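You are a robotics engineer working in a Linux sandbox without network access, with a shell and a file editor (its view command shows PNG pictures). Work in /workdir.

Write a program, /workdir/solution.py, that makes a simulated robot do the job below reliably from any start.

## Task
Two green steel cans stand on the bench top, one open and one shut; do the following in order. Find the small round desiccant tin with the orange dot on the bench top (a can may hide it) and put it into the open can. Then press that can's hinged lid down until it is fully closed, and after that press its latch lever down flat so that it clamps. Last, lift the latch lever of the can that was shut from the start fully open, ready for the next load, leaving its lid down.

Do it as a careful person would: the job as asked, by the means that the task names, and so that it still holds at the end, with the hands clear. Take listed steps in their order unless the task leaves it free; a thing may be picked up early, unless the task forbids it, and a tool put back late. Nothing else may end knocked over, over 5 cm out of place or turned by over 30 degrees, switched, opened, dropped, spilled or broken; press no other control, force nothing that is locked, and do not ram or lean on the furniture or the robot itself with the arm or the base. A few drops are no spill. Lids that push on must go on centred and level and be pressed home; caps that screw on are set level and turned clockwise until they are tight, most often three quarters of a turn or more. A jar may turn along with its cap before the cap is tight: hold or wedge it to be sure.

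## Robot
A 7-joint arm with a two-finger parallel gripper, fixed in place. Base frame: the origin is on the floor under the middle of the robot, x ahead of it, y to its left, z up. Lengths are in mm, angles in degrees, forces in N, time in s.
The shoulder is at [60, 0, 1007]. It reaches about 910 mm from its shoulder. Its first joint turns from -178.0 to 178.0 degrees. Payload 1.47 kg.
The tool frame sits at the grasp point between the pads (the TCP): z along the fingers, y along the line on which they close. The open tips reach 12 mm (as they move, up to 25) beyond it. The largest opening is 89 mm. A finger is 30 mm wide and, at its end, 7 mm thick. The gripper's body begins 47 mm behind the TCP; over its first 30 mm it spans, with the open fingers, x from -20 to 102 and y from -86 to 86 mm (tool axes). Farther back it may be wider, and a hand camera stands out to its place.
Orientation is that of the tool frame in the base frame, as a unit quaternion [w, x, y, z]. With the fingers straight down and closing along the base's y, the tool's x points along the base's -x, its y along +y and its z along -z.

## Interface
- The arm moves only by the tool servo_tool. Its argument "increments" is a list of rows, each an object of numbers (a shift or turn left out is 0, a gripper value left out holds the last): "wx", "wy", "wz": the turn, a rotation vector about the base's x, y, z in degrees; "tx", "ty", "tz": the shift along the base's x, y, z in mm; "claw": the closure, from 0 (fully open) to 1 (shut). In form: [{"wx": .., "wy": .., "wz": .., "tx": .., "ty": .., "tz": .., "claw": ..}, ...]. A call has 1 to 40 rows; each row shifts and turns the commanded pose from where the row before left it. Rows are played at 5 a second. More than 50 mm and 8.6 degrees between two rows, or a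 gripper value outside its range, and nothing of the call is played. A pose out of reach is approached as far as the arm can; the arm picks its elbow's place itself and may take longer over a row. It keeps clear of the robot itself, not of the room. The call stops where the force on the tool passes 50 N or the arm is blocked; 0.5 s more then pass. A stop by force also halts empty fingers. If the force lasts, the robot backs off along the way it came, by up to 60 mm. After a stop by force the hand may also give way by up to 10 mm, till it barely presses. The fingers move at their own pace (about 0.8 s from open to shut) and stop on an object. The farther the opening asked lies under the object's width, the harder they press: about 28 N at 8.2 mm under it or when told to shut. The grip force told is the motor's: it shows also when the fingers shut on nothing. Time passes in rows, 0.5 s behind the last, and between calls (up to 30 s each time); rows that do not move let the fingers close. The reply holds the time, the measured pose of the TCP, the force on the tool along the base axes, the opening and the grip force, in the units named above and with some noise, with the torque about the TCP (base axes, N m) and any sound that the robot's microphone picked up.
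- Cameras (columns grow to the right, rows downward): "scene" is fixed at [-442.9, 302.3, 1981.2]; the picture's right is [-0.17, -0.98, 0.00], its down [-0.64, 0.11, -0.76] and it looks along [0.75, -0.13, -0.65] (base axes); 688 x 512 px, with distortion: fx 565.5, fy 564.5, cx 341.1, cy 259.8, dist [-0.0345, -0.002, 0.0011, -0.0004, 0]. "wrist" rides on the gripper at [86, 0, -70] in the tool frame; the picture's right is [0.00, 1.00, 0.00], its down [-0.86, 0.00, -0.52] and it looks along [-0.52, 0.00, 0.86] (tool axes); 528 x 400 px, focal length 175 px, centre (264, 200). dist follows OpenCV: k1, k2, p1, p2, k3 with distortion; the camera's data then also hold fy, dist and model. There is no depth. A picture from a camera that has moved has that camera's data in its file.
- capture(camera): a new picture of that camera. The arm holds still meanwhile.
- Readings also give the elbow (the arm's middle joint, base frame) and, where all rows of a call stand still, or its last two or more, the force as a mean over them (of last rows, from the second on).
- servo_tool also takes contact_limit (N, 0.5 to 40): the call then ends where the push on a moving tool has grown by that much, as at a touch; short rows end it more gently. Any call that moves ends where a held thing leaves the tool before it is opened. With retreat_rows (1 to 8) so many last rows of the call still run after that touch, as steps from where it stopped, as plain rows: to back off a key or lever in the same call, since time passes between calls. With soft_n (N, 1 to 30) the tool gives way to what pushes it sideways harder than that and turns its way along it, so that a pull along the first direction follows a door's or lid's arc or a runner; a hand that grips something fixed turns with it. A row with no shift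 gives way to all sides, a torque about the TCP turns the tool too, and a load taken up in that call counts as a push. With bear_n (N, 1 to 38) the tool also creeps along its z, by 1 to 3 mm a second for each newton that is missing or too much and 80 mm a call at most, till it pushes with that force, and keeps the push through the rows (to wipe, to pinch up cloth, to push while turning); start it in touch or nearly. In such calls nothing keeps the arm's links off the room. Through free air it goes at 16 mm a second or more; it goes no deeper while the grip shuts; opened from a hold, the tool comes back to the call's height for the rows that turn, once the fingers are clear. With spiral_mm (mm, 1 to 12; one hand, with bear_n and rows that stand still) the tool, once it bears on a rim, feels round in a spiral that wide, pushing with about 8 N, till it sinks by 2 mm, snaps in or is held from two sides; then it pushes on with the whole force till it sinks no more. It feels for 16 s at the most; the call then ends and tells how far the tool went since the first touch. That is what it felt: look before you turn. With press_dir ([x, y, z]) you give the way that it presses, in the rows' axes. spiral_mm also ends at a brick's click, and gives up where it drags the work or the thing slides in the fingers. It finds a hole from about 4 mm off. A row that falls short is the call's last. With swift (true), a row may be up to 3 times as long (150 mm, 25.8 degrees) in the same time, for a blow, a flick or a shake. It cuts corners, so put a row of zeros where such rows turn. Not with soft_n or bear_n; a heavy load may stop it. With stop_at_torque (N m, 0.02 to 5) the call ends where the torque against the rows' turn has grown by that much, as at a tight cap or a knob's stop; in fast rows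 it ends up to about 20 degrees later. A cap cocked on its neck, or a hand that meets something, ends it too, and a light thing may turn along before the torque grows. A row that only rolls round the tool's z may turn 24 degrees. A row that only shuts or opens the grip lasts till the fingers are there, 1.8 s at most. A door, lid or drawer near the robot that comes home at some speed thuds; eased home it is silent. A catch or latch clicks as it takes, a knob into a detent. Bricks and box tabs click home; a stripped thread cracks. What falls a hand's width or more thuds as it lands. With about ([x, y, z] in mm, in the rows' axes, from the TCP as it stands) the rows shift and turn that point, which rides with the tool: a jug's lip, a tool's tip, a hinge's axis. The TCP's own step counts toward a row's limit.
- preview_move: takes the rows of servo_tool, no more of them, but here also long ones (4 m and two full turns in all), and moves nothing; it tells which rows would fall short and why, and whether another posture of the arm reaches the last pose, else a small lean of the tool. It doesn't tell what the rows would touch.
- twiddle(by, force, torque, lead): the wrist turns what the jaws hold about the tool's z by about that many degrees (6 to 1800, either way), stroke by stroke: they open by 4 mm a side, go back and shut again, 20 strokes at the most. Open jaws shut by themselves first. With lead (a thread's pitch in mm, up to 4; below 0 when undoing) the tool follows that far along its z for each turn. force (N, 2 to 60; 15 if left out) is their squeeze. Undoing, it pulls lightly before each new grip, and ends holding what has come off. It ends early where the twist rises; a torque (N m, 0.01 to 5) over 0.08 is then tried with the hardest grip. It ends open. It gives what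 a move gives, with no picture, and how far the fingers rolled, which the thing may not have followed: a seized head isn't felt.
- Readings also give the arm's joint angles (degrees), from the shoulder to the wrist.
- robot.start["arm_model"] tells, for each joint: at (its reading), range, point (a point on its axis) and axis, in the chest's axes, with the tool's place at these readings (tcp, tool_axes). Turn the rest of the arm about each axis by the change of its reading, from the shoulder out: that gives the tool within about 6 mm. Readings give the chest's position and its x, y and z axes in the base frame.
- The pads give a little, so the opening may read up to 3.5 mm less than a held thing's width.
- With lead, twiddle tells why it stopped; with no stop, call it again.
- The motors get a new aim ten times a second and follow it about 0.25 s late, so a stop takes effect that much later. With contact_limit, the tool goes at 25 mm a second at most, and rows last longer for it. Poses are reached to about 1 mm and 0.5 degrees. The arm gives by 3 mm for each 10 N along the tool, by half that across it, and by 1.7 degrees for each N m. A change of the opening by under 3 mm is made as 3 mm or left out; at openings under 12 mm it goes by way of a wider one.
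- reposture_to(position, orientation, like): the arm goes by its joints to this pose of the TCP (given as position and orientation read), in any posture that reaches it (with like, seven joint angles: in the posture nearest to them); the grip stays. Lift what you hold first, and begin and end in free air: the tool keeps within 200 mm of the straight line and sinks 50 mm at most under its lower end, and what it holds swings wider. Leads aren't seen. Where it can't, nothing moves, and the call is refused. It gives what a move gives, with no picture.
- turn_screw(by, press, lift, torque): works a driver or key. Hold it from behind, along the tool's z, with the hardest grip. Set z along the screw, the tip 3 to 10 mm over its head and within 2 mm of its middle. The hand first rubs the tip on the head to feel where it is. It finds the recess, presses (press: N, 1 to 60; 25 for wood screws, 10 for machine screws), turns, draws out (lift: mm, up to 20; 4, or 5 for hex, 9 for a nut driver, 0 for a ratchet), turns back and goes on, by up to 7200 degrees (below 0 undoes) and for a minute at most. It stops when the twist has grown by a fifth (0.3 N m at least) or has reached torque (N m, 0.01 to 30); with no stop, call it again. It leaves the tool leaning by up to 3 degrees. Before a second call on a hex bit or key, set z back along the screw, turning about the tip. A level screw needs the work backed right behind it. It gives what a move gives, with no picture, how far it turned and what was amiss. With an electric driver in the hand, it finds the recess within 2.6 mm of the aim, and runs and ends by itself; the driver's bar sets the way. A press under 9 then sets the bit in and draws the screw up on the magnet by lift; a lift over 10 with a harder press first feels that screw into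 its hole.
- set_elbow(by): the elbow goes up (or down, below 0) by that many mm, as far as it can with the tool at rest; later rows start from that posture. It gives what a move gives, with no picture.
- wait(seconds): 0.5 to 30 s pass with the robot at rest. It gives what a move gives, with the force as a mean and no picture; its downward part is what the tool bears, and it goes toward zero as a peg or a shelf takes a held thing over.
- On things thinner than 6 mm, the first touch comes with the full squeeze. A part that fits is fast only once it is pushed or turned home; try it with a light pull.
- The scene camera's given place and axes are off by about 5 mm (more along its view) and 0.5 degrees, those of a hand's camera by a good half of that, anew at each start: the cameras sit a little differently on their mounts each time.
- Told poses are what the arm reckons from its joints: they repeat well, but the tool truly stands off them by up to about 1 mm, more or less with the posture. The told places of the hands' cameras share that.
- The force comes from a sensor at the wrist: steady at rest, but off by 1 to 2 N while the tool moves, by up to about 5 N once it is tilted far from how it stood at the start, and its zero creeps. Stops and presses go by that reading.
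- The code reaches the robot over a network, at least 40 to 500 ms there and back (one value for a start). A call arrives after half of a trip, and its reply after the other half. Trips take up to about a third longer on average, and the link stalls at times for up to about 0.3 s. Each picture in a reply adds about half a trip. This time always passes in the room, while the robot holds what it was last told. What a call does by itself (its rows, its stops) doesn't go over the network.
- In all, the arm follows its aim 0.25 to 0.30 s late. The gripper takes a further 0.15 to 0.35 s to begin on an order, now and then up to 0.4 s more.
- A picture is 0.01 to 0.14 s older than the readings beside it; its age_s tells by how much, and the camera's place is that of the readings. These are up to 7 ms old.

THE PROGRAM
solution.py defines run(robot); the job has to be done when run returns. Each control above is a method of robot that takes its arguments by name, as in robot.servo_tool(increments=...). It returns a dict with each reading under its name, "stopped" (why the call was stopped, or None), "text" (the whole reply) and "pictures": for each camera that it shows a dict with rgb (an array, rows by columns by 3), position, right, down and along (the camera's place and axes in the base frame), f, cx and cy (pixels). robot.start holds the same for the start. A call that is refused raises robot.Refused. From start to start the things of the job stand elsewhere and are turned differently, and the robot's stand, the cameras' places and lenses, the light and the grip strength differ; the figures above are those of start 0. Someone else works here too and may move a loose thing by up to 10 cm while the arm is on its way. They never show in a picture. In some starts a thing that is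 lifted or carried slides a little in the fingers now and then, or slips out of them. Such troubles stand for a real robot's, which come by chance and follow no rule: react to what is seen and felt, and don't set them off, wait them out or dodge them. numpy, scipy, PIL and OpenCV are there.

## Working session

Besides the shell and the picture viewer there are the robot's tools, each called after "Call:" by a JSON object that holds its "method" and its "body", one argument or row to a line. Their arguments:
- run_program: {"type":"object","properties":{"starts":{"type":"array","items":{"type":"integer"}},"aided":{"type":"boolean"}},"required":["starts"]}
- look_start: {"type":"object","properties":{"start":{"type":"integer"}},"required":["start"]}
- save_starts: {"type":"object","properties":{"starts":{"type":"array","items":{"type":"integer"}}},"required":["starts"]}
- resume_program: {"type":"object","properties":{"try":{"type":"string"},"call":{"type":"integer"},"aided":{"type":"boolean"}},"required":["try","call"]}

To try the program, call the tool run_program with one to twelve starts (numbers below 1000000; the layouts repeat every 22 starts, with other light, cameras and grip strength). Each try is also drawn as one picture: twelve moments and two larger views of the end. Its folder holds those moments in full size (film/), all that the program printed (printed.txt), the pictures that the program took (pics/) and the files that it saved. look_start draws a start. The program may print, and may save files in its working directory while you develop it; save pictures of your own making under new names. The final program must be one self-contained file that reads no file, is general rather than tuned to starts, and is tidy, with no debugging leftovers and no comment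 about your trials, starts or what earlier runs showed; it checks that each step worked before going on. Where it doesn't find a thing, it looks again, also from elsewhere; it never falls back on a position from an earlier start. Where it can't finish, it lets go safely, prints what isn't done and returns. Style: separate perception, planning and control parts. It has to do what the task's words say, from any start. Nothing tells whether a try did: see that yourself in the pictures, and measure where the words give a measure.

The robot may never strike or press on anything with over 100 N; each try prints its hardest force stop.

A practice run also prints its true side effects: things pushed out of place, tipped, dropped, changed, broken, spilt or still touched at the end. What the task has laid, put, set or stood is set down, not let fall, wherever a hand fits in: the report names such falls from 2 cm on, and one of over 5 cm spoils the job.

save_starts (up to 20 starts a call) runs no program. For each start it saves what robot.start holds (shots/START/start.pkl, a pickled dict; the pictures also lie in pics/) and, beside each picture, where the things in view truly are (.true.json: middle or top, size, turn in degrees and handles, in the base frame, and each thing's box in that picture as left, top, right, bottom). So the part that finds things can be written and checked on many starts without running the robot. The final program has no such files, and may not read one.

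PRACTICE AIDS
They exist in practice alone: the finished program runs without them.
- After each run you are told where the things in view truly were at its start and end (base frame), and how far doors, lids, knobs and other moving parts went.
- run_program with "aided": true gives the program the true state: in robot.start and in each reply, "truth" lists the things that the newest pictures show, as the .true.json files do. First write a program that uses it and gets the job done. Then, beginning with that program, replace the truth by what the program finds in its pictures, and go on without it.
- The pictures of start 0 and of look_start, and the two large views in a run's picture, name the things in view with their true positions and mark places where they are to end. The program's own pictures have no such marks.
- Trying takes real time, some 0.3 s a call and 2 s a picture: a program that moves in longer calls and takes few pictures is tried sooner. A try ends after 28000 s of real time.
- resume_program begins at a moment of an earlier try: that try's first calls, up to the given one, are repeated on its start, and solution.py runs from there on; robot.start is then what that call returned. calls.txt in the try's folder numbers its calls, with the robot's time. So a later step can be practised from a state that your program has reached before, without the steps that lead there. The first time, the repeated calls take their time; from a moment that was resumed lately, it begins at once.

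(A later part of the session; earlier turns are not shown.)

```bash
cd /workdir && cat src/30_plan.py src/35_strokes.py
```

```text
# ======================================================================================
# Planning
# ======================================================================================

class Obstacles:
    """Boxes to keep clear of. The finger pads may touch those given as `touched`."""

    def __init__(self, boxes, touched=()):
        every = list(boxes) + list(touched)
        self.axes = np.hstack([box.axes for box in every]).astype(np.float32)
        self.offsets = np.concatenate([box.centre @ box.axes for box in every]).astype(np.float32)
        self.halves = np.concatenate([box.half for box in every]).astype(np.float32)
        self.solid = len(boxes)

    def distances(self, points):
        """Signed distance of each point to each box."""
        beyond = np.abs(points.astype(np.float32) @ self.axes - self.offsets) - self.halves
        x, y, z = beyond[..., 0::3], beyond[..., 1::3], beyond[..., 2::3]
        outside = np.sqrt(np.maximum(x, 0) ** 2 + np.maximum(y, 0) ** 2 + np.maximum(z, 0) ** 2)
        return outside + np.minimum(np.maximum(np.maximum(x, y), z), 0)


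@dataclass(frozen=True)
class Waypoint:
    pose: Frame
    obstacles: Obstacles
    opening: float


@dataclass(frozen=True)
class Plan:
    """A way to do a stroke: which variant, the posture to begin in and the room it leaves."""
    stroke: object
    variant: SimpleNamespace
    posture: np.ndarray
    room: float
    score: float

    @property
    def poses(self):
        """The tool's poses in each phase of the stroke."""
        return {name: [waypoint.pose for waypoint in phase] for name, phase in self.stroke.phases(self.variant)}


class Planner:
    """Finds postures for strokes of the tool, and joint-space routes between postures."""
    ARM_PADDING = 12.0
    ROUTE_ROOM = 30.0
    JOINT_RESERVE, LEAST_BEND, EASY_BACK_LEAN = 6.0, 28.0, 45.0
    JOINT_WEIGHTS = np.array([1.0, 1.0, 0.8, 0.8, 0.5, 0.5, 0.25])

    def __init__(self, model):
        self.model = model
        self.random = np.random.default_rng(0)
        self.stand = Obstacles([BASE.box(low, high) for low, high in model.STAND])
        self.low, self.high = model.low.copy(), model.high
        self.low[3] = self.LEAST_BEND
        index = np.arange(len(model.link))
        self.padded = model.radii + self.ARM_PADDING * (index < model.arm_spheres)
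        gap = model.link[None] - model.link[:, None]
        outreach = np.linalg.norm(model.tool.local(model.spheres(np.zeros(7), model.OPEN)[0])[:, :2], axis=1)
        apart = (gap >= 3) | ((gap == 2) & (model.link[None] == 6) & (outreach[None] > 50))
        self.pairs = np.nonzero(apart & ~model.is_pad[None])

    def room(self, postures, obstacles, opening):
        """Least clearance, for each posture, from the obstacles and from the robot itself."""
        model = self.model
        centres = model.spheres(postures, opening).astype(np.float32)
        gaps = obstacles.distances(centres) - self.padded[:, None]
        gaps[:, model.is_pad, obstacles.solid:] = np.inf
        stand = (self.stand.distances(centres).min(2) - model.radii)[:, model.link > 1].min(1)
        a, b = self.pairs
        own = (np.linalg.norm(centres[:, a] - centres[:, b], axis=2) - model.radii[a] - model.radii[b]).min(1)
        return np.minimum(gaps.min((1, 2)), np.minimum(2 * (stand - 30), 3 * (own - 15)))

    def slack(self, postures):
        """Least distance of any joint from its limit; the elbow also keeps off full stretch."""
        return np.minimum(postures - self.low, self.high - postures).min(-1)

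    def distance(self, a, b):
        return np.linalg.norm((a - b) * self.JOINT_WEIGHTS, axis=-1)

    def follow(self, postures, strokes, floor=-np.inf):
        """Predict the arm along one stroke per posture.

        Returns the least room and joint slack on the way, and the last postures. A stroke is
        given up, with no room at all, where the arm cannot follow or its room is under `floor`.
        """
        postures = np.array(postures, float)
        room, slack = np.full(len(postures), np.inf), np.full(len(postures), np.inf)
        for k, waypoint in enumerate(strokes[0]):
            live = np.flatnonzero(room > floor)
            if not len(live):
                break
            positions = np.array([strokes[i][k].pose.origin for i in live])
            axes = np.array([strokes[i][k].pose.axes for i in live])
            moved, reached = self.model.solve(postures[live], positions, axes, 4)
            reached &= np.abs(moved - postures[live]).max(1) < 35
            here = self.room(moved, waypoint.obstacles, waypoint.opening)
            room[live] = np.where(reached, np.minimum(room[live], here), -np.inf)
            slack[live] = np.minimum(slack[live], self.slack(moved))
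            postures[live] = moved
        return room, slack, postures

    def plans(self, current, *strokes, rounds=6):
        """Rank ways to do one of the strokes, for an arm that is now in the posture `current`.

        Each round draws variants at random and then varies the best ones found so far.
        """
        found = [[] for _ in strokes]
        for _ in range(rounds):
            for stroke, best in zip(strokes, found):
                variants = [stroke.draw(self.random) for _ in range(stroke.DRAWS)]
                best += self._assess(current, stroke, variants)
                for spread in (0.08, 0.04, 0.02):
                    best.sort(key=lambda plan: -plan.score)
                    parents = [plan for plan in best[:10] for _ in range(8)]
                    variants = [stroke.vary(plan.variant, spread, self.random) for plan in parents]
                    guesses = self.random.normal([plan.posture for plan in parents], 4)
                    best += self._assess(current, stroke, variants, guesses)
                if any(plan.room > 0.75 * stroke.AMPLE_ROOM for plan in best):
                    break
            else:
                continue
            break
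        fit = [plan for best in found for plan in best if plan.room > plan.stroke.LEAST_ROOM]
        return sorted(fit, key=lambda plan: -plan.score)

    def adjust(self, current, stroke, variant):
        """The best plan near a variant that begins about where the arm is now, or None."""
        variants = [variant] + [stroke.vary(variant, spread, self.random) for spread in (0.005, 0.01, 0.02) * 30]
        plans = self._assess(current, stroke, variants, np.tile(current, (len(variants), 1)))
        here = self.model.tool_frame(current).origin
        near = [plan for plan in plans if plan.room > stroke.LEAST_ROOM and np.abs(plan.posture - current).max() < 20
                and np.linalg.norm(stroke.first_pose(plan.variant).origin - here) < 25]
        return max(near, key=lambda plan: plan.score, default=None)

    def _assess(self, current, stroke, variants, guesses=None):
        """Plans for the variants that the arm can follow, even where they leave too little room."""
        model, seeds = self.model, 3 if guesses is None else 1
        if not variants:
            return []
        which = np.repeat(np.arange(len(variants)), seeds)
        first = [stroke.first_pose(variant) for variant in variants]
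        positions, axes = np.array([f.origin for f in first])[which], np.array([f.axes for f in first])[which]
        if guesses is None:
            guesses = self.random.normal([0, 0, 0, 80, 0, 80, 0], [50, 30, 60, 20, 70, 35, 90], (len(which), 7))
            guesses[:, 0] += np.degrees(np.arctan2(positions[:, 1], positions[:, 0])) - guesses[:, 2]
            guesses[::seeds] = current
        postures, reached = model.solve(np.clip(guesses, model.low, model.high), positions, axes, 8 * seeds)
        keep = np.flatnonzero(reached & (self.slack(postures) > self.JOINT_RESERVE))
        if not len(keep):
            return []
        ways = {i: stroke.waypoints(variants[i]) for i in set(which[keep])}
        room, slack, _ = self.follow(postures[keep], [ways[i] for i in which[keep]], -25)
        found = []
        for i, free, spare in zip(keep, room, slack):
            if free > -25 and spare > self.JOINT_RESERVE:
                variant = variants[which[i]]
                score = (60 * min(free / stroke.AMPLE_ROOM, 1) + min(spare, 20) - stroke.penalty(variant)
                         - 0.08 * self.distance(postures[i], current)
                         - 0.5 * max(-postures[i, 1] - self.EASY_BACK_LEAN, 0))
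                found.append(Plan(stroke, variant, postures[i], float(free), float(score)))
        return found

    def route(self, start, goal, obstacles, opening, allowed=None):
        """Postures that lead from start to goal on straight joint moves, or None.

        The route keeps ROUTE_ROOM, less near an end that has less. `allowed` may rule out postures.
        """
        ends = np.array([start, goal])
        end_room = self.room(ends, obstacles, opening) - 2

        def free(postures):
            away = self.distance(postures[:, None], ends)
            needed = np.minimum((end_room + 0.5 * away).min(1), self.ROUTE_ROOM)
            fine = self.room(postures, obstacles, opening) >= needed
            return fine if allowed is None else fine & (allowed(postures) | (away.min(1) < 1))

        def reach(a, b):
            """How far one can go from a towards b, as a fraction."""
            shares = np.linspace(0, 1, int(self.distance(a, b) / 2) + 2)
            blocked = np.flatnonzero(~free(a + shares[1:, None] * (b - a)))
            return shares[blocked[0]] if len(blocked) else 1.0

        if reach(start, goal) == 1:
            return [goal]
        routes = []
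        for _ in range(3):
            nodes = self._connect(start, goal, reach)
            if nodes is None:
                break
            routes.append(self._shorten(nodes, reach))
        if not routes:
            return None
        return min(routes, key=lambda r: self.distance(np.array(r[1:]), np.array(r[:-1])).sum() + 10 * len(r))[1:]

    def _connect(self, start, goal, reach):
        """Grow a tree from each end until the two meet."""
        trees = [([start], [-1]), ([goal], [-1])]

        def grow(tree, target, limit):
            nodes, parents = tree
            near = int(np.argmin(self.distance(np.array(nodes), target)))
            span = self.distance(nodes[near], target)
            aim = nodes[near] + (target - nodes[near]) * min(1, limit / max(span, 1e-6))
            share = reach(nodes[near], aim)
            if share == 1 or share * min(span, limit) > 4:
                nodes.append(nodes[near] + (aim - nodes[near]) * (1 if share == 1 else 0.8 * share))
                parents.append(near)
                return share
            return 0

        def branch(tree):
            nodes, parents = tree
            chain, i = [], len(nodes) - 1
            while i >= 0:
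                chain.append(nodes[i])
                i = parents[i]
            return chain

        low, high = self.low + self.JOINT_RESERVE, self.high - self.JOINT_RESERVE
        for i in range(900):
            middle = start + self.random.random() * (goal - start)
            spread = self.random.uniform(5, 20 + i / 12) / np.sqrt(self.JOINT_WEIGHTS)
            mine, other = trees[i % 2], trees[1 - i % 2]
            if grow(mine, np.clip(self.random.normal(middle, spread), low, high), 35):
                if grow(other, mine[0][-1], np.inf) == 1:
                    return branch(trees[0])[::-1] + branch(trees[1])[1:]
        return None

    def _shorten(self, nodes, reach):
        """Drop needless corners and draw the others in."""
        nodes = list(nodes)
        for _ in range(4):
            i = 1
            while i < len(nodes) - 1:
                if reach(nodes[i - 1], nodes[i + 1]) == 1:
                    del nodes[i]
                    continue
                drawn = 0.7 * nodes[i] + 0.15 * (nodes[i - 1] + nodes[i + 1])
                if reach(nodes[i - 1], drawn) == 1 and reach(drawn, nodes[i + 1]) == 1:
                    nodes[i] = drawn
                i += 1
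        return nodes

    def legs(self, start, goal):
        """Split a joint move into legs on which the tool stays near a straight line and the elbow sinks little."""
        track, _ = self.model.tool_poses(np.linspace(start, goal, 9))
        bulge = np.linalg.norm(track - np.linspace(track[0], track[-1], 9), axis=1).max()
        sag = min(track[0, 2], track[-1, 2]) - track[:, 2].min()
        drop = -np.diff(self.model.elbows([start, goal])[:, 2])[0]
        if bulge < 90 and max(sag, drop) < 25 and np.abs(goal - start)[:6].max() < 100:
            return [goal]
        middle = (start + goal) / 2
        return self.legs(start, middle) + self.legs(middle, goal)


def tips_at(point, axes, opening):
    """Tool pose that brings the middle of the finger tips to a point."""
    return Frame(point - axes[:, 2] * ArmModel.tip_reach(opening), axes)


def leaning(heading, lean, roll=0.0):
    """Fingers down and leaned, so that the hand stands off towards `heading`; then rolled."""
    return turn(UP, heading) @ turn([0, 1, 0], lean) @ np.diag([-1.0, 1.0, -1.0]) @ turn(UP, roll)


def tip_extent(axes, direction, half_span=ArmModel.PAD_THICKNESS):
    """How far the corners of the finger tips stand out from their middle in a direction."""
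    x, y, _ = np.abs(direction @ axes)
    return x * ArmModel.PAD_HALF_WIDTH + y * half_span


class Stroke:
    """A move of the tool, in named phases, that can be made in many variants.

    RANGES gives each parameter of a variant either as a (low, high) span or as a list of choices.
    """
    RANGES = {}
    DRAWS, LEAST_ROOM, AMPLE_ROOM, OPENING = 200, 3.0, 15.0, None

    def draw(self, random):
        return SimpleNamespace(**{name: random.uniform(*span) if isinstance(span, tuple) else random.choice(span)
                                  for name, span in self.RANGES.items()})

    def vary(self, variant, spread, random):
        values = dict(vars(variant))
        for name, span in self.RANGES.items():
            if isinstance(span, tuple):
                values[name] = float(np.clip(random.normal(values[name], spread * np.ptp(span)), *span))
        return SimpleNamespace(**values)

    def penalty(self, variant):
        return 0.0

    def phases(self, variant):
        """Yield the name and the waypoints of each phase, in order."""
        raise NotImplementedError

    def first_pose(self, variant):
        return next(self.phases(variant))[1][0].pose

    def waypoints(self, variant):
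        return [waypoint for _, phase in self.phases(variant) for waypoint in phase]


class Look(Stroke):
    """Hold the hand's camera so that it sees as many as it can of some points round a target."""
    DRAWS, LEAST_ROOM, AMPLE_ROOM, OPENING = 120, 15.0, 40.0, ArmModel.OPEN

    def __init__(self, model, boxes, screens, points, target, distance, elevation=(45, 88), azimuth=(-180, 180)):
        """The arm keeps clear of `boxes`; `screens` block the view. The ranges place the camera about the target."""
< truncated lines 314-319 >
..., variant.roll)
        return Frame(self.target - aimed[:, 2] * variant.distance, aimed @ turn([-1, 0, 0], variant.dip))

    def penalty(self, variant):
        """Points count as seen in the part of the picture above the fingers."""
        camera = self.camera(variant)
        x, y, z = camera.local(self.points).T
        framed = (np.abs(x) < 1.35 * z) & (y > -1.05 * z) & (y < 0.12 * z)
        return 120 * (1 - (framed & in_sight(camera.origin, self.points, self.screens)).mean())

    def phases(self, variant):
        camera = self.camera(variant)
        axes = camera.axes @ self.mount.axes.T
        yield "hover", [Waypoint(Frame(camera.origin - axes @ self.mount.origin, axes), self.obstacles, self.OPENING)]


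class PickTin(Stroke):
    """Come down on the tin and take it by its sides."""
    RANGES = dict(heading=(-180, 180), lean=(-38, 38))
    AMPLE_ROOM, OPENING, HOVER, TIP_HEIGHT = 18.0, 72.0, 70.0, 2.0

    def __init__(self, scene):
        self.tin = scene.tin
        top, *fixtures = scene.bench.boxes()
        self.obstacles = Obstacles(fixtures + scene.load_can.boxes() + scene.spare_can.boxes(), [top])

    def penalty(self, variant):
        return 0.7 * abs(variant.lean)

    def phases(self, variant):
        axes = leaning(variant.heading, variant.lean)
        downhill = -axes[:, 0] * np.sign(axes[2, 0]) * min(abs(variant.lean) / 3, 8)
        tips = np.r_[self.tin[:2] - downhill[:2], BENCH_TOP + self.TIP_HEIGHT + tip_extent(axes, UP)]
        grasp = tips_at(tips, axes, 2 * TIN_RADIUS)

        def above(height, opening):
            return Waypoint(grasp.shifted(-axes[:, 2] * height), self.obstacles, opening)

        yield "hover", [above(self.HOVER, self.OPENING)]
        yield "descend", [above(height, self.OPENING) for height in (45, 20, 0)]
        yield "lift", [above(height, 2 * TIN_RADIUS) for height in (25, 50)]


class PlaceTin(Stroke):
    """Lower the tin to the can's floor. The hand only fits in when it is turned aslant."""
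    RANGES = dict(along=(-80, 100), end=[0, 180], side=[1, -1], slant=(27, 34), pitch=(-25, 25))
    LEAST_ROOM, AMPLE_ROOM, HOVER, RELEASE = 2.0, 9.5, 235.0, 58.0

    def __init__(self, scene, tin_axis):
        """`tin_axis` is the held tin's axis in the tool frame."""
        self.can, self.tin_axis = scene.load_can, tin_axis
        self.obstacles = Obstacles(scene.boxes())
        cover = ArmModel.HAND + ArmModel.finger_spheres(self.RELEASE)
        self.centres, self.radii = np.array([centre for centre, _ in cover]), np.array([r for _, r in cover])

    def axes(self, variant):
        heading = self.can.yaw + variant.end + variant.side * variant.slant
        return turn(self.can.frame.axes[:, 1], variant.pitch) @ leaning(heading, 0)

    def penalty(self, variant):
        tilt = np.degrees(np.arccos(min(abs(self.axes(variant)[2] @ self.tin_axis), 1)))
        return 0.5 * tilt + 0.1 * abs(variant.pitch)

    def phases(self, variant):
        axes = self.axes(variant)
        across = self.centres @ (self.can.frame.axes[:, 1] @ axes)
        middle = ((across + self.radii).max() + (across - self.radii).min()) / 2
        floor = self.can.frame.point([variant.along, -middle, 0])

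        def at(height):
            tips = floor + axes[:, 2] * height / axes[2, 2]
            return Waypoint(tips_at(tips, axes, 2 * TIN_RADIUS), self.obstacles, self.RELEASE)

        yield "hover", [at(self.HOVER)]
        yield "descend", [at(height) for height in (195, 160, 125, 90, 60, 35)]
        yield "seat", [at(14)]


class LowerLid(Stroke):
    """Take the lid's side edge loosely between the fingers, and ease it down to just over the rim."""
    RANGES = dict(side=[1, -1], camera=[1, -1], radius=(200, 276), first=(-35, 50), last=(-35, 50), tilt=(3, 30))
    DRAWS, AMPLE_ROOM = 300, 13.0
    OPENING, NARROW, DEPTH, RIM_GAP = 62.0, 36.0, 15.0, 4.0

    def __init__(self, scene):
        self.can = can = scene.load_can
        self.angles = list(np.linspace(can.lid, 12.0, 10))
        fixed = scene.bench.boxes() + scene.spare_can.boxes()
        moved = [replace(can, lid=angle) for angle in self.angles + [5.0]]
        self.obstacles = [Obstacles(fixed + c.lever_boxes(), c.lid_boxes() + c.body_boxes()) for c in moved]

    def penalty(self, variant):
        return (276 - variant.radius) / 6 + (abs(variant.first) + abs(variant.last) + variant.tilt) / 20

    def cradle(self, variant, angle, opening, back=0.0):
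        """Tool pose with the lid's skirt lying on the lower pad, or `back` mm short of that."""
        slant = np.radians(np.interp(angle, [self.angles[-1], self.angles[0]], [variant.last, variant.first]))
        tilt = np.radians(variant.tilt)
        inward = np.array([-np.sin(slant), -variant.side * np.cos(slant), 0])
        fingers = inward * np.cos(tilt) - UP * np.sin(tilt)
        closing = inward * np.sin(tilt) + UP * np.cos(tilt)
        axes = np.column_stack([variant.camera * np.cross(closing, fingers), variant.camera * closing, fingers])
        skirt = np.array([variant.radius, variant.side * Can.LID_HALF_WIDTH, Can.LID_SKIRT])
        tips = skirt + fingers * self.DEPTH / np.cos(tilt) + closing * self.NARROW / 2 - inward * back
        lid = replace(self.can, lid=angle).lid_frame
        return tips_at(lid.point(tips), lid.axes @ axes, opening)

    def phases(self, variant):
        start = self.angles[0] - np.degrees(5.0 / variant.radius)
        for name, backs in (("hover", [60]), ("insert", [30, 0])):
            yield name, [Waypoint(self.cradle(variant, start, self.OPENING, back), self.obstacles[0], self.OPENING)
                         for back in backs]
        arc = [self.cradle(variant, angle, self.NARROW) for angle in self.angles[1:]]
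        tips = arc[-1].point([0, 0, ArmModel.tip_reach(self.NARROW)])
        lowest = tips[2] - tip_extent(arc[-1].axes, UP, self.NARROW / 2 + ArmModel.PAD_THICKNESS)
        spare = lowest - (BENCH_TOP + Can.HEIGHT + self.RIM_GAP)
        arc.append(self.cradle(variant, self.angles[-1] - np.degrees(spare / variant.radius), self.NARROW))
        yield "lower", [Waypoint(pose, near, self.NARROW) for pose, near in zip(arc, self.obstacles[1:])]
        outward = self.can.frame.axes[:, 1] * variant.side
        yield "withdraw", [Waypoint(arc[-1].shifted(outward * 34), self.obstacles[-1], self.NARROW)]
        yield "leave", [Waypoint(arc[-1].shifted(outward * 55 + UP * 15), self.obstacles[-1], self.NARROW)]


class PressLid(Stroke):
    """Press on the lid near its free end with the shut fingers."""
    RANGES = dict(heading=(-180, 180), lean=(-35, 35))
    DRAWS, AMPLE_ROOM, OPENING = 80, 20.0, 0.0

    def __init__(self, scene, more):
        """The arm also keeps clear of the boxes in `more`."""
        self.can = can = scene.load_can
        top, handle = can.lid_boxes()
        others = scene.bench.boxes() + scene.spare_can.boxes() + can.lever_boxes() + [handle] + more
        self.obstacles = Obstacles(others, can.body_boxes() + [top])

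    def penalty(self, variant):
        return 0.5 * abs(variant.lean)

    def phases(self, variant):
        axes = leaning(variant.heading, variant.lean)
        spot = self.can.lid_frame.point([258, 0, Can.LID_TOP + tip_extent(axes, UP)])
        for name, height in (("hover", 55), ("near", 30), ("touch", 0)):
            yield name, [Waypoint(tips_at(spot + UP * height, axes, 0), self.obstacles, 0)]


class PressLever(Stroke):
    """Push the lever round with the shut finger tips until it lies flat."""
    RANGES = dict(swing=(-100, 100), lean=(5, 70), roll=(-180, 180), rock=(0, 40), radius=(36, 54), across=(0, 0))
    DRAWS, LEAST_ROOM, AMPLE_ROOM, OPENING = 300, 2.0, 12.0, 0.0

    def __init__(self, scene):
        self.can = can = scene.load_can
        self.angles = np.linspace(Can.LEVER_OPEN, 0, 8)
        fixed = scene.bench.boxes() + scene.spare_can.boxes() + can.body_boxes() + can.lid_boxes()
        self.obstacles = {angle: Obstacles(fixed, replace(can, lever=angle).lever_boxes()) for angle in self.angles}

    def penalty(self, variant):
        return abs(variant.swing) / 8 + abs(variant.lean - 30) / 5 + variant.rock / 5 + (54 - variant.radius) / 3

    def finger(self, axes):
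        """The middle of what pushes, from the middle of the tips, and half its span along the tool's y."""
        return np.zeros(3), ArmModel.PAD_THICKNESS

    def pushing(self, variant, angle, clear=0.0):
        """Tool pose that holds the lever at an angle, or stands `clear` mm off its face."""
        upright = leaning(self.can.yaw + variant.swing, variant.lean, variant.roll)
        axes = turn(self.can.frame.axes[:, 1], -variant.rock * angle / Can.LEVER_OPEN) @ upright
        offset, half_span = self.finger(upright)
        lever = replace(self.can, lever=angle).lever_frame
        stand_off = Can.LEVER_FACE + tip_extent(axes, lever.axes[:, 0], half_span) + clear
        spot = lever.point([stand_off, variant.across * np.sign(variant.swing), -variant.radius])
        return tips_at(spot - axes @ offset, axes, self.OPENING)

    def phases(self, variant):
        def at(angle, clear=0.0):
            return Waypoint(self.pushing(variant, angle, clear), self.obstacles[angle], self.OPENING)

        yield "hover", [at(self.angles[0], 35)]
        yield "push", [at(angle) for angle in self.angles[:-1]]
        yield "home", [at(0.0)]
        off = at(0.0, 5)
        yield "leave", [off, replace(off, pose=off.pose.shifted(UP * 15 - off.pose.axes[:, 2] * 25))]


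class PressLeverFromSide(PressLever):
    """For a lever that faces away: reach round the can's corner with one finger of the open hand."""
    RANGES = dict(swing=(75, 108), lean=(25, 60), roll=(55, 125), rock=(0, 40), radius=(32, 50), across=(0, 16),
                  side=[1, -1], flip=[0, 180])
    OPENING = ArmModel.OPEN

    def penalty(self, variant):
        return 25 + variant.rock / 5 + (50 - variant.radius) / 3

    def finger(self, axes):
        lower = -np.sign(axes[2, 1])
        return np.array([0, lower * (self.OPENING + ArmModel.PAD_THICKNESS) / 2, 0]), ArmModel.PAD_THICKNESS / 2

    def pushing(self, variant, angle, clear=0.0):
        turned = dict(vars(variant), swing=variant.side * variant.swing, roll=variant.roll + variant.flip)
        return super().pushing(SimpleNamespace(**turned), angle, clear)


class Swing(Stroke):
    """Pinch a hinged part of a can and swing it about its pivot; the hand turns ahead of it by LEAD."""
    WIDTH, LEAD, LEAVE = None, 0.0, 35.0

    def __init__(self, frames, obstacles):
        """For each stage of the swing: the part's frame, at its pivot, and what the arm must keep clear of."""
        self.frames, self.obstacles = frames, obstacles

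    def grasp(self, variant):
        raise NotImplementedError

    def phases(self, variant):
        def back(pose, distance, obstacles):
            return Waypoint(pose.shifted(-pose.axes[:, 2] * distance), obstacles, self.OPENING)

        grasp, first = self.grasp(variant), self.frames[0]
        yield "hover", [back(grasp, 50, self.obstacles[0])]
        yield "approach", [back(grasp, distance, self.obstacles[0]) for distance in (25, 0)]
        pinch = np.array([0, 0, ArmModel.tip_reach(self.WIDTH) - 10])
        held, swung = first.local(grasp.point(pinch)), []
        for frame in self.frames[1:]:
            axes = turn(first.axes[:, 1], -self.LEAD) @ frame.axes @ first.axes.T @ grasp.axes
            swung.append(Frame(frame.point(held) - axes @ pinch, axes))
        yield "swing", [Waypoint(pose, near, self.WIDTH) for pose, near in zip(swung, self.obstacles[1:])]
        yield "leave", [back(swung[-1], distance, self.obstacles[-1]) for distance in (0, self.LEAVE)]


class LiftLever(Swing):
    """Take a lever's lip by its two edges and swing it open. The twist of the pads keeps the lid from lifting."""
    RANGES = dict(lean=(0, 90), roll=[0, 180])
    DRAWS, LEAST_ROOM, AMPLE_ROOM = 200, 1.0, 15.0
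    OPENING, WIDTH, LEAD, WALL_GAP = 80.0, 2 * Can.LEVER_HALF_WIDTH, 8.0, 5.0

    def __init__(self, scene, index):
        self.can = can = scene.cans[index]
        stages = [replace(can, lever=angle) for angle in np.linspace(can.lever, Can.LEVER_OPEN + 2, 9)]
        fixed = scene.bench.boxes() + scene.cans[1 - index].boxes() + can.body_boxes() + can.lid_boxes()
        super().__init__([stage.lever_frame for stage in stages],
                         [Obstacles(fixed, stage.lever_boxes()) for stage in stages])

    def penalty(self, variant):
        return abs(variant.lean - 60) / 6

    def grasp(self, variant):
        can = self.can
        axes, outward = leaning(can.yaw, variant.lean - can.lever, variant.roll), can.frame.axes[:, 0]
        tips = can.lip_frame.point([0, 0, -Can.LIP_LENGTH / 2]) + axes[:, 2] * 12
        room = can.frame.local(tips)[0] - tip_extent(axes, outward) - Can.HALF_LENGTH
        return tips_at(tips + outward * max(self.WALL_GAP - room, 0), axes, self.WIDTH)


class LiftLeverFromSide(LiftLever):
    """For a lever that faces away: reach round the can's corner and take the lip by its two faces."""
    RANGES = dict(side=[1, -1], camera=[1, -1], slant=(0, 40), tilt=(0, 16), shift=(0, 8))
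    OPENING, WIDTH, LEAD, DEPTH = 16.0, 4.0, 0.0, 14.0

    def penalty(self, variant):
        return 40 + variant.shift + variant.tilt / 2

    def grasp(self, variant):
        slant, tilt = np.radians([variant.slant, variant.tilt])
        inward, outward = np.array([0, -variant.side * np.cos(slant), np.sin(slant)]), np.array([1.0, 0, 0])
        fingers = inward * np.cos(tilt) - outward * np.sin(tilt)
        closing = variant.camera * (inward * np.sin(tilt) + outward * np.cos(tilt))
        corner = np.array([0, variant.side * Can.LEVER_HALF_WIDTH, -Can.LIP_LENGTH - variant.shift])
        tips = corner + inward * self.DEPTH / 2 + fingers * self.DEPTH / 2
        lip, axes = self.can.lip_frame, np.column_stack([np.cross(closing, fingers), closing, fingers])
        return tips_at(lip.point(tips), lip.axes @ axes, self.WIDTH)


class RaiseLid(Swing):
    """Take the unlatched lid by its handle and swing it open."""
    RANGES = dict(lean=(-25, 35), roll=[0, 180], radius=(125, 180))
    OPENING, WIDTH = 45.0, 2 * Can.HANDLE_RADIUS

    def __init__(self, scene):
        self.can = can = scene.load_can
        stages = [replace(can, lid=angle) for angle in np.linspace(0, Can.LID_OPEN - 1, 12)]
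        fixed = scene.bench.boxes() + scene.spare_can.boxes()
        super().__init__([stage.lid_frame for stage in stages], [Obstacles(fixed, stage.boxes()) for stage in stages])

    def penalty(self, variant):
        return abs(variant.lean) / 3 + (180 - variant.radius) / 10

    def grasp(self, variant):
        axes = leaning(self.can.yaw, variant.lean, variant.roll)
        tips = self.can.lid_frame.point([variant.radius, 0, Can.LID_TOP + 2 + tip_extent(axes, UP)])
        return tips_at(tips, axes, self.WIDTH)
```

```bash
cd /workdir && cat src/40_ctrl.py src/50_job.py
```

```text
# ======================================================================================
# Control
# ======================================================================================

class Arm:
    """Drives the robot. Keeps its latest reply, the pose it was told to take and the way it came there."""

    def __init__(self, robot, planner):
        self.robot, self.planner, self.model = robot, planner, planner.model
        self.reading = robot.start
        self.aim, self.trail, self.clicks = self.pose, [], 0

    @property
    def pose(self):
        return reading_pose(self.reading)

    @property
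    def posture(self):
        return np.array(self.reading["joint angles"], float)

    @property
    def opening(self):
        return float(self.reading["opening"])

    def holds(self, width):
        return self.reading["grasp_force"] > 4 and -5 < self.opening - width < 3

    def _call(self, control, aim, **arguments):
        """Use one of the robot's controls. False if it was stopped or fell short of `aim`."""
        try:
            self.reading = getattr(self.robot, control)(**arguments)
        except self.robot.Refused:
            return False
        self.clicks += any("heard" in line and "click" in line for line in self.reading["text"].splitlines())
        arrived = not self.reading["stopped"] and np.linalg.norm(self.pose.origin - aim.origin) < 8
        self.aim = aim if arrived else self.pose
        return arrived

    def move(self, poses, speed=100.0, **options):
        """Go through tool poses on straight lines, at `speed` mm/s. False if the move ended early."""
        rows, aims = [], [self.aim]
        for pose in poses:
            at = aims[-1]
            shift, spin = pose.origin - at.origin, turn_between(at.axes, pose.axes)
            count = int(max(np.linalg.norm(shift) / (speed / 5), np.linalg.norm(spin) / 5)) + 1
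            rows += [dict(zip(("tx", "ty", "tz", "wx", "wy", "wz"), (np.r_[shift, spin] / count).tolist()))] * count
            aims += [Frame(at.origin + shift * k / count, turn(spin, k / count) @ at.axes) for k in range(1, count + 1)]
        for first in range(0, len(rows), 40):
            way = aims[first:first + 41]
            arrived = self._call("servo_tool", way[-1], increments=rows[first:first + 40], **options)
            gaps = [np.linalg.norm(pose.origin - self.pose.origin) for pose in way]
            self.trail += way[:-1] if arrived else way[:max(int(np.argmin(gaps)), 1)]
            if not arrived:
                return False
        return True

    def back_out(self):
        """Go back the way the tool came since it was last in free air."""
        way, self.trail = self.trail[::-1], []
        self.move(way)
        self.trail = []

    def grip(self, opening):
        self._call("servo_tool", self.aim, increments=[{"claw": float(np.clip(1 - opening / self.model.OPEN, 0, 1))}])

    def unload(self):
        """Sink by small steps until what the hand had lifted a little comes to rest."""
        load = self.reading["ft_force"][2]
        for _ in range(12):
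            self.move([self.aim.shifted(-UP * 0.8)])
            if self.reading["ft_force"][2] > load + 1.1:
                return

    def travel(self, goal, obstacles, opening=None, allowed=None):
        """Bring the arm to a posture through free air, and the fingers to an opening. False if there is no way."""
        self.trail = []
        regrip = opening is not None and abs(opening - self.opening) > 3
        if regrip and self.planner.room(self.posture, obstacles, opening)[0] > 10:
            self.grip(opening)
            regrip = False
        for _ in range(3):
            route = self.planner.route(self.posture, goal, obstacles, self.opening, allowed)
            if route is None:
                return False
            legs = [leg for a, b in zip([self.posture] + route, route) for leg in self.planner.legs(a, b)]
            if all(self._go_by_joints(leg) for leg in legs) or self._stands_at(self.model.tool_frame(goal)):
                if regrip:
                    self.grip(opening)
                return True
        return False

    def _stands_at(self, pose):
        shift, spin = pose.origin - self.pose.origin, turn_between(self.pose.axes, pose.axes)
        return np.linalg.norm(shift) < 8 and np.linalg.norm(spin) < 3

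    def _go_by_joints(self, posture):
        """One straight joint move, halved where it is refused. False if it ended in another posture."""
        pose = self.model.tool_frame(posture)
        x, y, z, w = Rotation.from_matrix(pose.axes).as_quat().tolist()
        before = self.reading
        arrived = self._call("reposture_to", pose, position=pose.origin.tolist(), orientation=[w, x, y, z],
                             like=posture.tolist())
        if self.reading is before:
            middle = (self.posture + posture) / 2
            return np.abs(posture - middle).max() > 5 and self._go_by_joints(middle) and self._go_by_joints(posture)
        if self.reading["stopped"]:
            raise Failure("the arm was stopped on its way: " + self.reading["stopped"])
        return arrived and np.abs(self.posture - posture).max() < 15

    def picture(self, camera):
        return self.robot.capture(camera=camera)["pictures"][camera]


# ======================================================================================
# The job
# ======================================================================================

class Job:
    """The steps of the job. Each checks its own outcome, and raises Failure where that is wrong."""
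    TRIES = 7
    CAMERAS = ("wrist", "scene")

    def __init__(self, robot):
        self.model = ArmModel(robot.start)
        self.planner, self.observer = Planner(self.model), Observer(self.model)
        self.arm = Arm(robot, self.planner)
        self.views = [self.observer.view(name, robot.start["pictures"][name], self.arm.posture, self.arm.opening)
                      for name in self.CAMERAS]
        self.tin_axis, self.decoys = UP, []

    @property
    def scene(self):
        return self.observer.scene

    @property
    def holding_tin(self):
        return self.arm.holds(2 * TIN_RADIUS)

    def carry_out(self):
        steps = [("finding the two cans", self.find_cans),
                 ("making sure that a can is open", self.open_load_can),
                 ("putting the tin into the open can", self.load_tin),
                 ("closing that can's lid", self.close_lid),
                 ("clamping its latch", self.clamp_latch),
                 ("lifting the other can's latch lever", lambda: self.lift_lever(SPARE))]
        for number, (name, step) in enumerate(steps):
            if not self.attempt(name, step, self.TRIES):
                self.attempt("letting go", self.let_go, 2)
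                print("Not done:", "; ".join(name for name, _ in steps[number:]))
                return
        print("The job is done.")

    def attempt(self, name, step, tries):
        for _ in range(tries):
            try:
                step()
                return True
            except Failure as failure:
                print(f"While {name}: {failure}")
                self.arm.back_out()
        return False

    # ---------------------------------------------------------------------------- looking and going

    def take_pictures(self):
        self.views = [self.observer.view(name, self.arm.picture(name), self.arm.posture, self.arm.opening)
                      for name in self.CAMERAS]

    def inspect(self):
        """Take new pictures and bring the places of the cans up to date. True if one had been moved."""
        self.take_pictures()
        return self.observer.follow_cans(self.views)

    def go_to(self, strokes, boxes):
        """Go to the beginning of the best way to make one of the strokes, and return its plan."""
        def over_bench(postures):
            return self.scene.bench.holds(self.model.tool_poses(postures)[0], 30)

        choices = []
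        for plan in self.planner.plans(self.arm.posture, *strokes):
            if len(choices) < 4 and all(np.abs(plan.posture - other.posture).max() > 20 for other in choices):
                choices.append(plan)
        for rule in (over_bench, None) if self.holding_tin else (None,):
            for plan in choices:
                if self.arm.travel(plan.posture, Obstacles(boxes), plan.stroke.OPENING, rule):
                    return plan
        raise Failure("no way was found for the arm")

    def look(self, points, target, distance, more=(), **ranges):
        """Bring the hand's camera to see some points, keeping clear of the boxes in `more` as well."""
        screens = self.scene.boxes()
        boxes = screens + list(more)
        self.go_to([Look(self.model, boxes, screens, points, target, distance, **ranges)], boxes)

    def survey(self, can, more=(), extra=np.zeros((0, 3))):
        """Look down on a can from nearby."""
        self.look(np.vstack([can.rim(), extra]), can.rim().mean(0), (230, 400), more)

    def approach(self, make_strokes, check=None, more=()):
        """Go to the beginning of a stroke, look again from there, and return a plan that fits what is seen."""
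        for _ in range(4):
            strokes = make_strokes()
            plan = self.go_to(strokes, self.scene.boxes() + list(more))
            moved = self.inspect()
            if check:
                check()
            stroke = make_strokes()[strokes.index(plan.stroke)]
            plan = None if moved else self.planner.adjust(self.arm.posture, stroke, plan.variant)
            if plan:
                self.follow(plan.poses["hover"], "the arm could not get into place")
                self.arm.trail = []
                return plan
        raise Failure("things kept being elsewhere than expected")

    def follow(self, poses, trouble, **options):
        if not self.arm.move(poses, **options):
            raise Failure(trouble)

    # ---------------------------------------------------------------------------- the steps

    def find_cans(self):
        """Read the cans from the first pictures, and then again after a closer look at each."""
        views = list(self.views)
        possible = self.observer.find_cans(views)
        for index in (LOAD, SPARE):
            boxes = [box for can in possible for box in can.boxes()]
            if self.observer.tracker:
                self.survey(self.scene.cans[index], boxes, self.scene.cans[1 - index].rim()[::3])
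            else:
                boxes.append(BASE.box((220, -1000, 0), (1200, 1000, BENCH_TOP + 300)))
                target = np.array([450, self.planner.random.uniform(-300, 500), BENCH_TOP + Can.HEIGHT])
                self.go_to([Look(self.model, boxes, [], target[None], target, (450, 650))], boxes)
            self.take_pictures()
            views += self.views
            possible = self.observer.find_cans(views)
        if not self.observer.tracker:
            raise Failure("two cans were not seen")
        self.observer.follow_cans(self.views)
        can = self.scene.load_can
        if not can.lid and self.observer.likeliest_lever(views, LOAD, [can, replace(can, yaw=can.yaw + 180)]) != can:
            self.observer.turn_round(LOAD)

    def open_load_can(self):
        """Where both cans stand shut, the one that is not in the spare can's place has to be opened first."""
        if self.scene.load_can.lever < Can.LEVER_OPEN:
            try:
                self.lift_lever(LOAD)
            except Failure:
                if not self.scene.load_can.lever:
                    self.observer.turn_round(LOAD)
                raise
        if not self.scene.load_can.lid:
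            self.raise_lid()

    def raise_lid(self):
        plan = self.pinch(lambda: [RaiseLid(self.scene)], "lid's handle")
        raised = self.arm.move(plan.poses["swing"], 25, contact_limit=15)
        held = self.arm.holds(RaiseLid.WIDTH)
        if raised:
            self.arm.unload()
        elif held:
            self.arm.back_out()
        self.release(plan)
        if not (raised and held):
            raise Failure("the lid did not swing open")
        self.observer.assume(LOAD, lid=Can.LID_OPEN)
        self.survey(self.scene.load_can)

    def load_tin(self):
        if not self.holding_tin:
            self.search_tin()
            if self.scene.load_can.covers(self.scene.tin):
                return
            self.pick_tin()
        self.place_tin()

    def search_tin(self):
        """Find the tin, looking wherever it could still be hidden."""
        self.inspect()
        spots = self.observer.hiding_places()
        centre = self.arm.pose.origin if self.observer.tin_may_be_upturned else self.scene.load_can.frame.origin
        for _ in range(10):
            if self.observer.find_tin(self.views, decoys=self.decoys):
                return
            spots = self.observer.unseen(self.views, spots)
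            if not len(spots):
                break
            crowds = (np.linalg.norm(spots[:, None] - spots, axis=2) < 120).sum(1)
            likely = crowds / (1 + (np.linalg.norm((spots - centre)[:, :2], axis=1) / 300) ** 4)
            target = spots[np.argmax(likely)]
            self.look(spots[np.linalg.norm(spots - target, axis=1) < 250], target, (250, 450))
            self.inspect()
        self.decoys = []
        raise Failure("the tin was not found")

    def pick_tin(self):
        def find_again():
            expected = self.scene.tin
            if not self.observer.find_tin(self.views[:1], expected, 160):
                self.decoys.append(expected)
                raise Failure("the tin is not where it was seen")

        plan = self.approach(lambda: [PickTin(self.scene)], find_again)
        self.follow(plan.poses["descend"], "the fingers met something over the tin", contact_limit=6)
        self.arm.grip(0)
        if not self.holding_tin:
            self.arm.grip(PickTin.OPENING)
            raise Failure("the fingers missed the tin")
        self.tin_axis, self.observer.tin_may_be_upturned = self.arm.pose.axes[2], True
        self.follow(plan.poses["lift"], "the tin could not be lifted", speed=60)

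    def place_tin(self):
        def still_held():
            if not self.holding_tin:
                raise Failure("the tin slipped out of the fingers")

        plan = self.approach(lambda: [PlaceTin(self.scene, self.tin_axis)], still_held)
        down = self.arm.move(plan.poses["descend"], contact_limit=6)
        still_held()
        if not down:
            raise Failure("the hand met the can")
        seat = plan.poses["seat"][0]
        self.arm.move([seat.shifted(seat.axes[:, 2] * 22)], 15, contact_limit=4)
        self.arm.grip(PlaceTin.RELEASE)
        self.arm.back_out()
        self.inspect()
        if not (self.observer.find_tin(self.views[:1], seat.origin, 100) and self.scene.load_can.covers(self.scene.tin)):
            raise Failure("the tin is not seen in the can")

    def close_lid(self):
        """Until the fingers have felt the lid in its shut place, the arm also keeps clear of its open place."""
        opened = replace(self.scene.load_can, lid=Can.LID_OPEN)
        standing = opened.lid_boxes() + opened.lever_boxes()
        if self.scene.load_can.lid:
            self.lower_lid()
        self.survey(self.scene.load_can, standing)
        self.inspect()
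        plan = self.approach(lambda: [PressLid(self.scene, standing)], more=standing)
        touch = plan.poses["touch"][0]
        self.follow(plan.poses["near"], "the fingers met something over the lid", contact_limit=6)
        self.arm.move([touch.shifted(-UP * 14)], 15, contact_limit=14)
        height = self.arm.pose.origin[2] - touch.origin[2]
        self.arm.back_out()
        if height < -8:
            self.observer.assume(LOAD, lid=Can.LID_OPEN)
            raise Failure("the lid still stands open")
        if height > 2.5:
            raise Failure(f"the lid stands {height:.0f} mm over its shut place")

    def lower_lid(self):
        plan = self.approach(lambda: [LowerLid(self.scene)])
        self.follow(plan.poses["insert"], "the fingers met the lid's edge", contact_limit=5)
        self.arm.grip(LowerLid.NARROW)
        self.follow(plan.poses["lower"], "the lid did not come down", speed=70)
        self.follow(plan.poses["withdraw"], "the finger stuck under the lid", speed=20)
        self.arm.move(plan.poses["leave"])
        self.arm.trail = []
        self.observer.assume(LOAD, lid=0.0)

    def clamp_latch(self):
        plan = self.approach(lambda: [PressLever(self.scene), PressLeverFromSide(self.scene)])
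        clicks, home = self.arm.clicks, plan.poses["home"][0]
        outward = self.scene.load_can.frame.axes[:, 0]
        if self.arm.move(plan.poses["push"], 40, contact_limit=6):
            self.arm.move([home.shifted(-outward * 7)], 8, contact_limit=4)
        gap = (self.arm.pose.origin - home.origin) @ outward
        if not (abs(gap) < 4 or self.arm.clicks > clicks):
            raise Failure(f"the lever stands {gap:.0f} mm off the can")
        self.observer.assume(LOAD, lever=0.0)
        self.arm.move(plan.poses["leave"], 50)
        self.arm.trail = []

    def lift_lever(self, index):
        self.survey(self.scene.cans[index])
        self.inspect()
        plan = self.pinch(lambda: [LiftLever(self.scene, index), LiftLeverFromSide(self.scene, index)], "lever")
        self.arm.move(plan.poses["swing"], 25, contact_limit=15)
        if self.arm.holds(plan.stroke.WIDTH):
            self.arm.unload()
        self.release(plan)
        self.observer.assume(index, lever=Can.LEVER_OPEN)
        angle = self.lever_angle(index)
        if angle < Can.LEVER_OPEN - 5:
            self.observer.assume(index, lever=angle)
            raise Failure(f"the lever is seen only {angle:.0f} degrees open")

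    def lever_angle(self, index):
        """Look at a shut can's lever from aslant, and measure how far it stands open."""
        can = self.scene.cans[index]
        swept = [replace(can, lever=angle) for angle in (0, 35, Can.LEVER_OPEN)]
        points = np.vstack([c.lip_frame.point([(4, y, -Can.LIP_LENGTH) for y in (-28, 28)]) for c in swept])
        boxes = self.scene.boxes() + [box for c in swept for box in c.lever_boxes()]
        screens = self.scene.cans[1 - index].boxes() + can.body_boxes() + can.lid_boxes()
        self.go_to([Look(self.model, boxes, screens, points, points.mean(0), (160, 300), (30, 65),
                         (can.yaw + side - 25, can.yaw + side + 25)) for side in (-80, 80)], boxes)
        self.inspect()
        guesses = [replace(self.scene.cans[index], lever=angle) for angle in np.arange(0.0, Can.LEVER_OPEN + 1, 2)]
        return self.observer.likeliest_lever(self.views, index, guesses).lever

    def pinch(self, make_strokes, part):
        """Take hold of a hinged part, and return the plan for swinging it."""
        plan = self.approach(make_strokes)
        self.follow(plan.poses["approach"], f"the fingers met something at the {part}", contact_limit=5)
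        self.arm.grip(0)
        if not self.arm.holds(plan.stroke.WIDTH):
            self.arm.grip(plan.stroke.OPENING)
            raise Failure(f"the fingers missed the {part}")
        self.arm.trail = []
        return plan

    def release(self, plan):
        self.arm.grip(plan.stroke.OPENING)
        self.arm.move([self.arm.aim.shifted(-self.arm.aim.axes[:, 2] * Swing.LEAVE)], 50)
        self.arm.trail = []

    def let_go(self):
        """Put the tin back on the bench if it is still in the hand."""
        if self.holding_tin:
            stroke = PickTin(self.scene)
            stroke.OPENING = None
            plan = self.go_to([stroke], self.scene.boxes())
            self.arm.move(plan.poses["descend"], contact_limit=4)
            self.arm.grip(PickTin.OPENING)
            self.arm.back_out()


def run(robot):
    Job(robot).carry_out()
```

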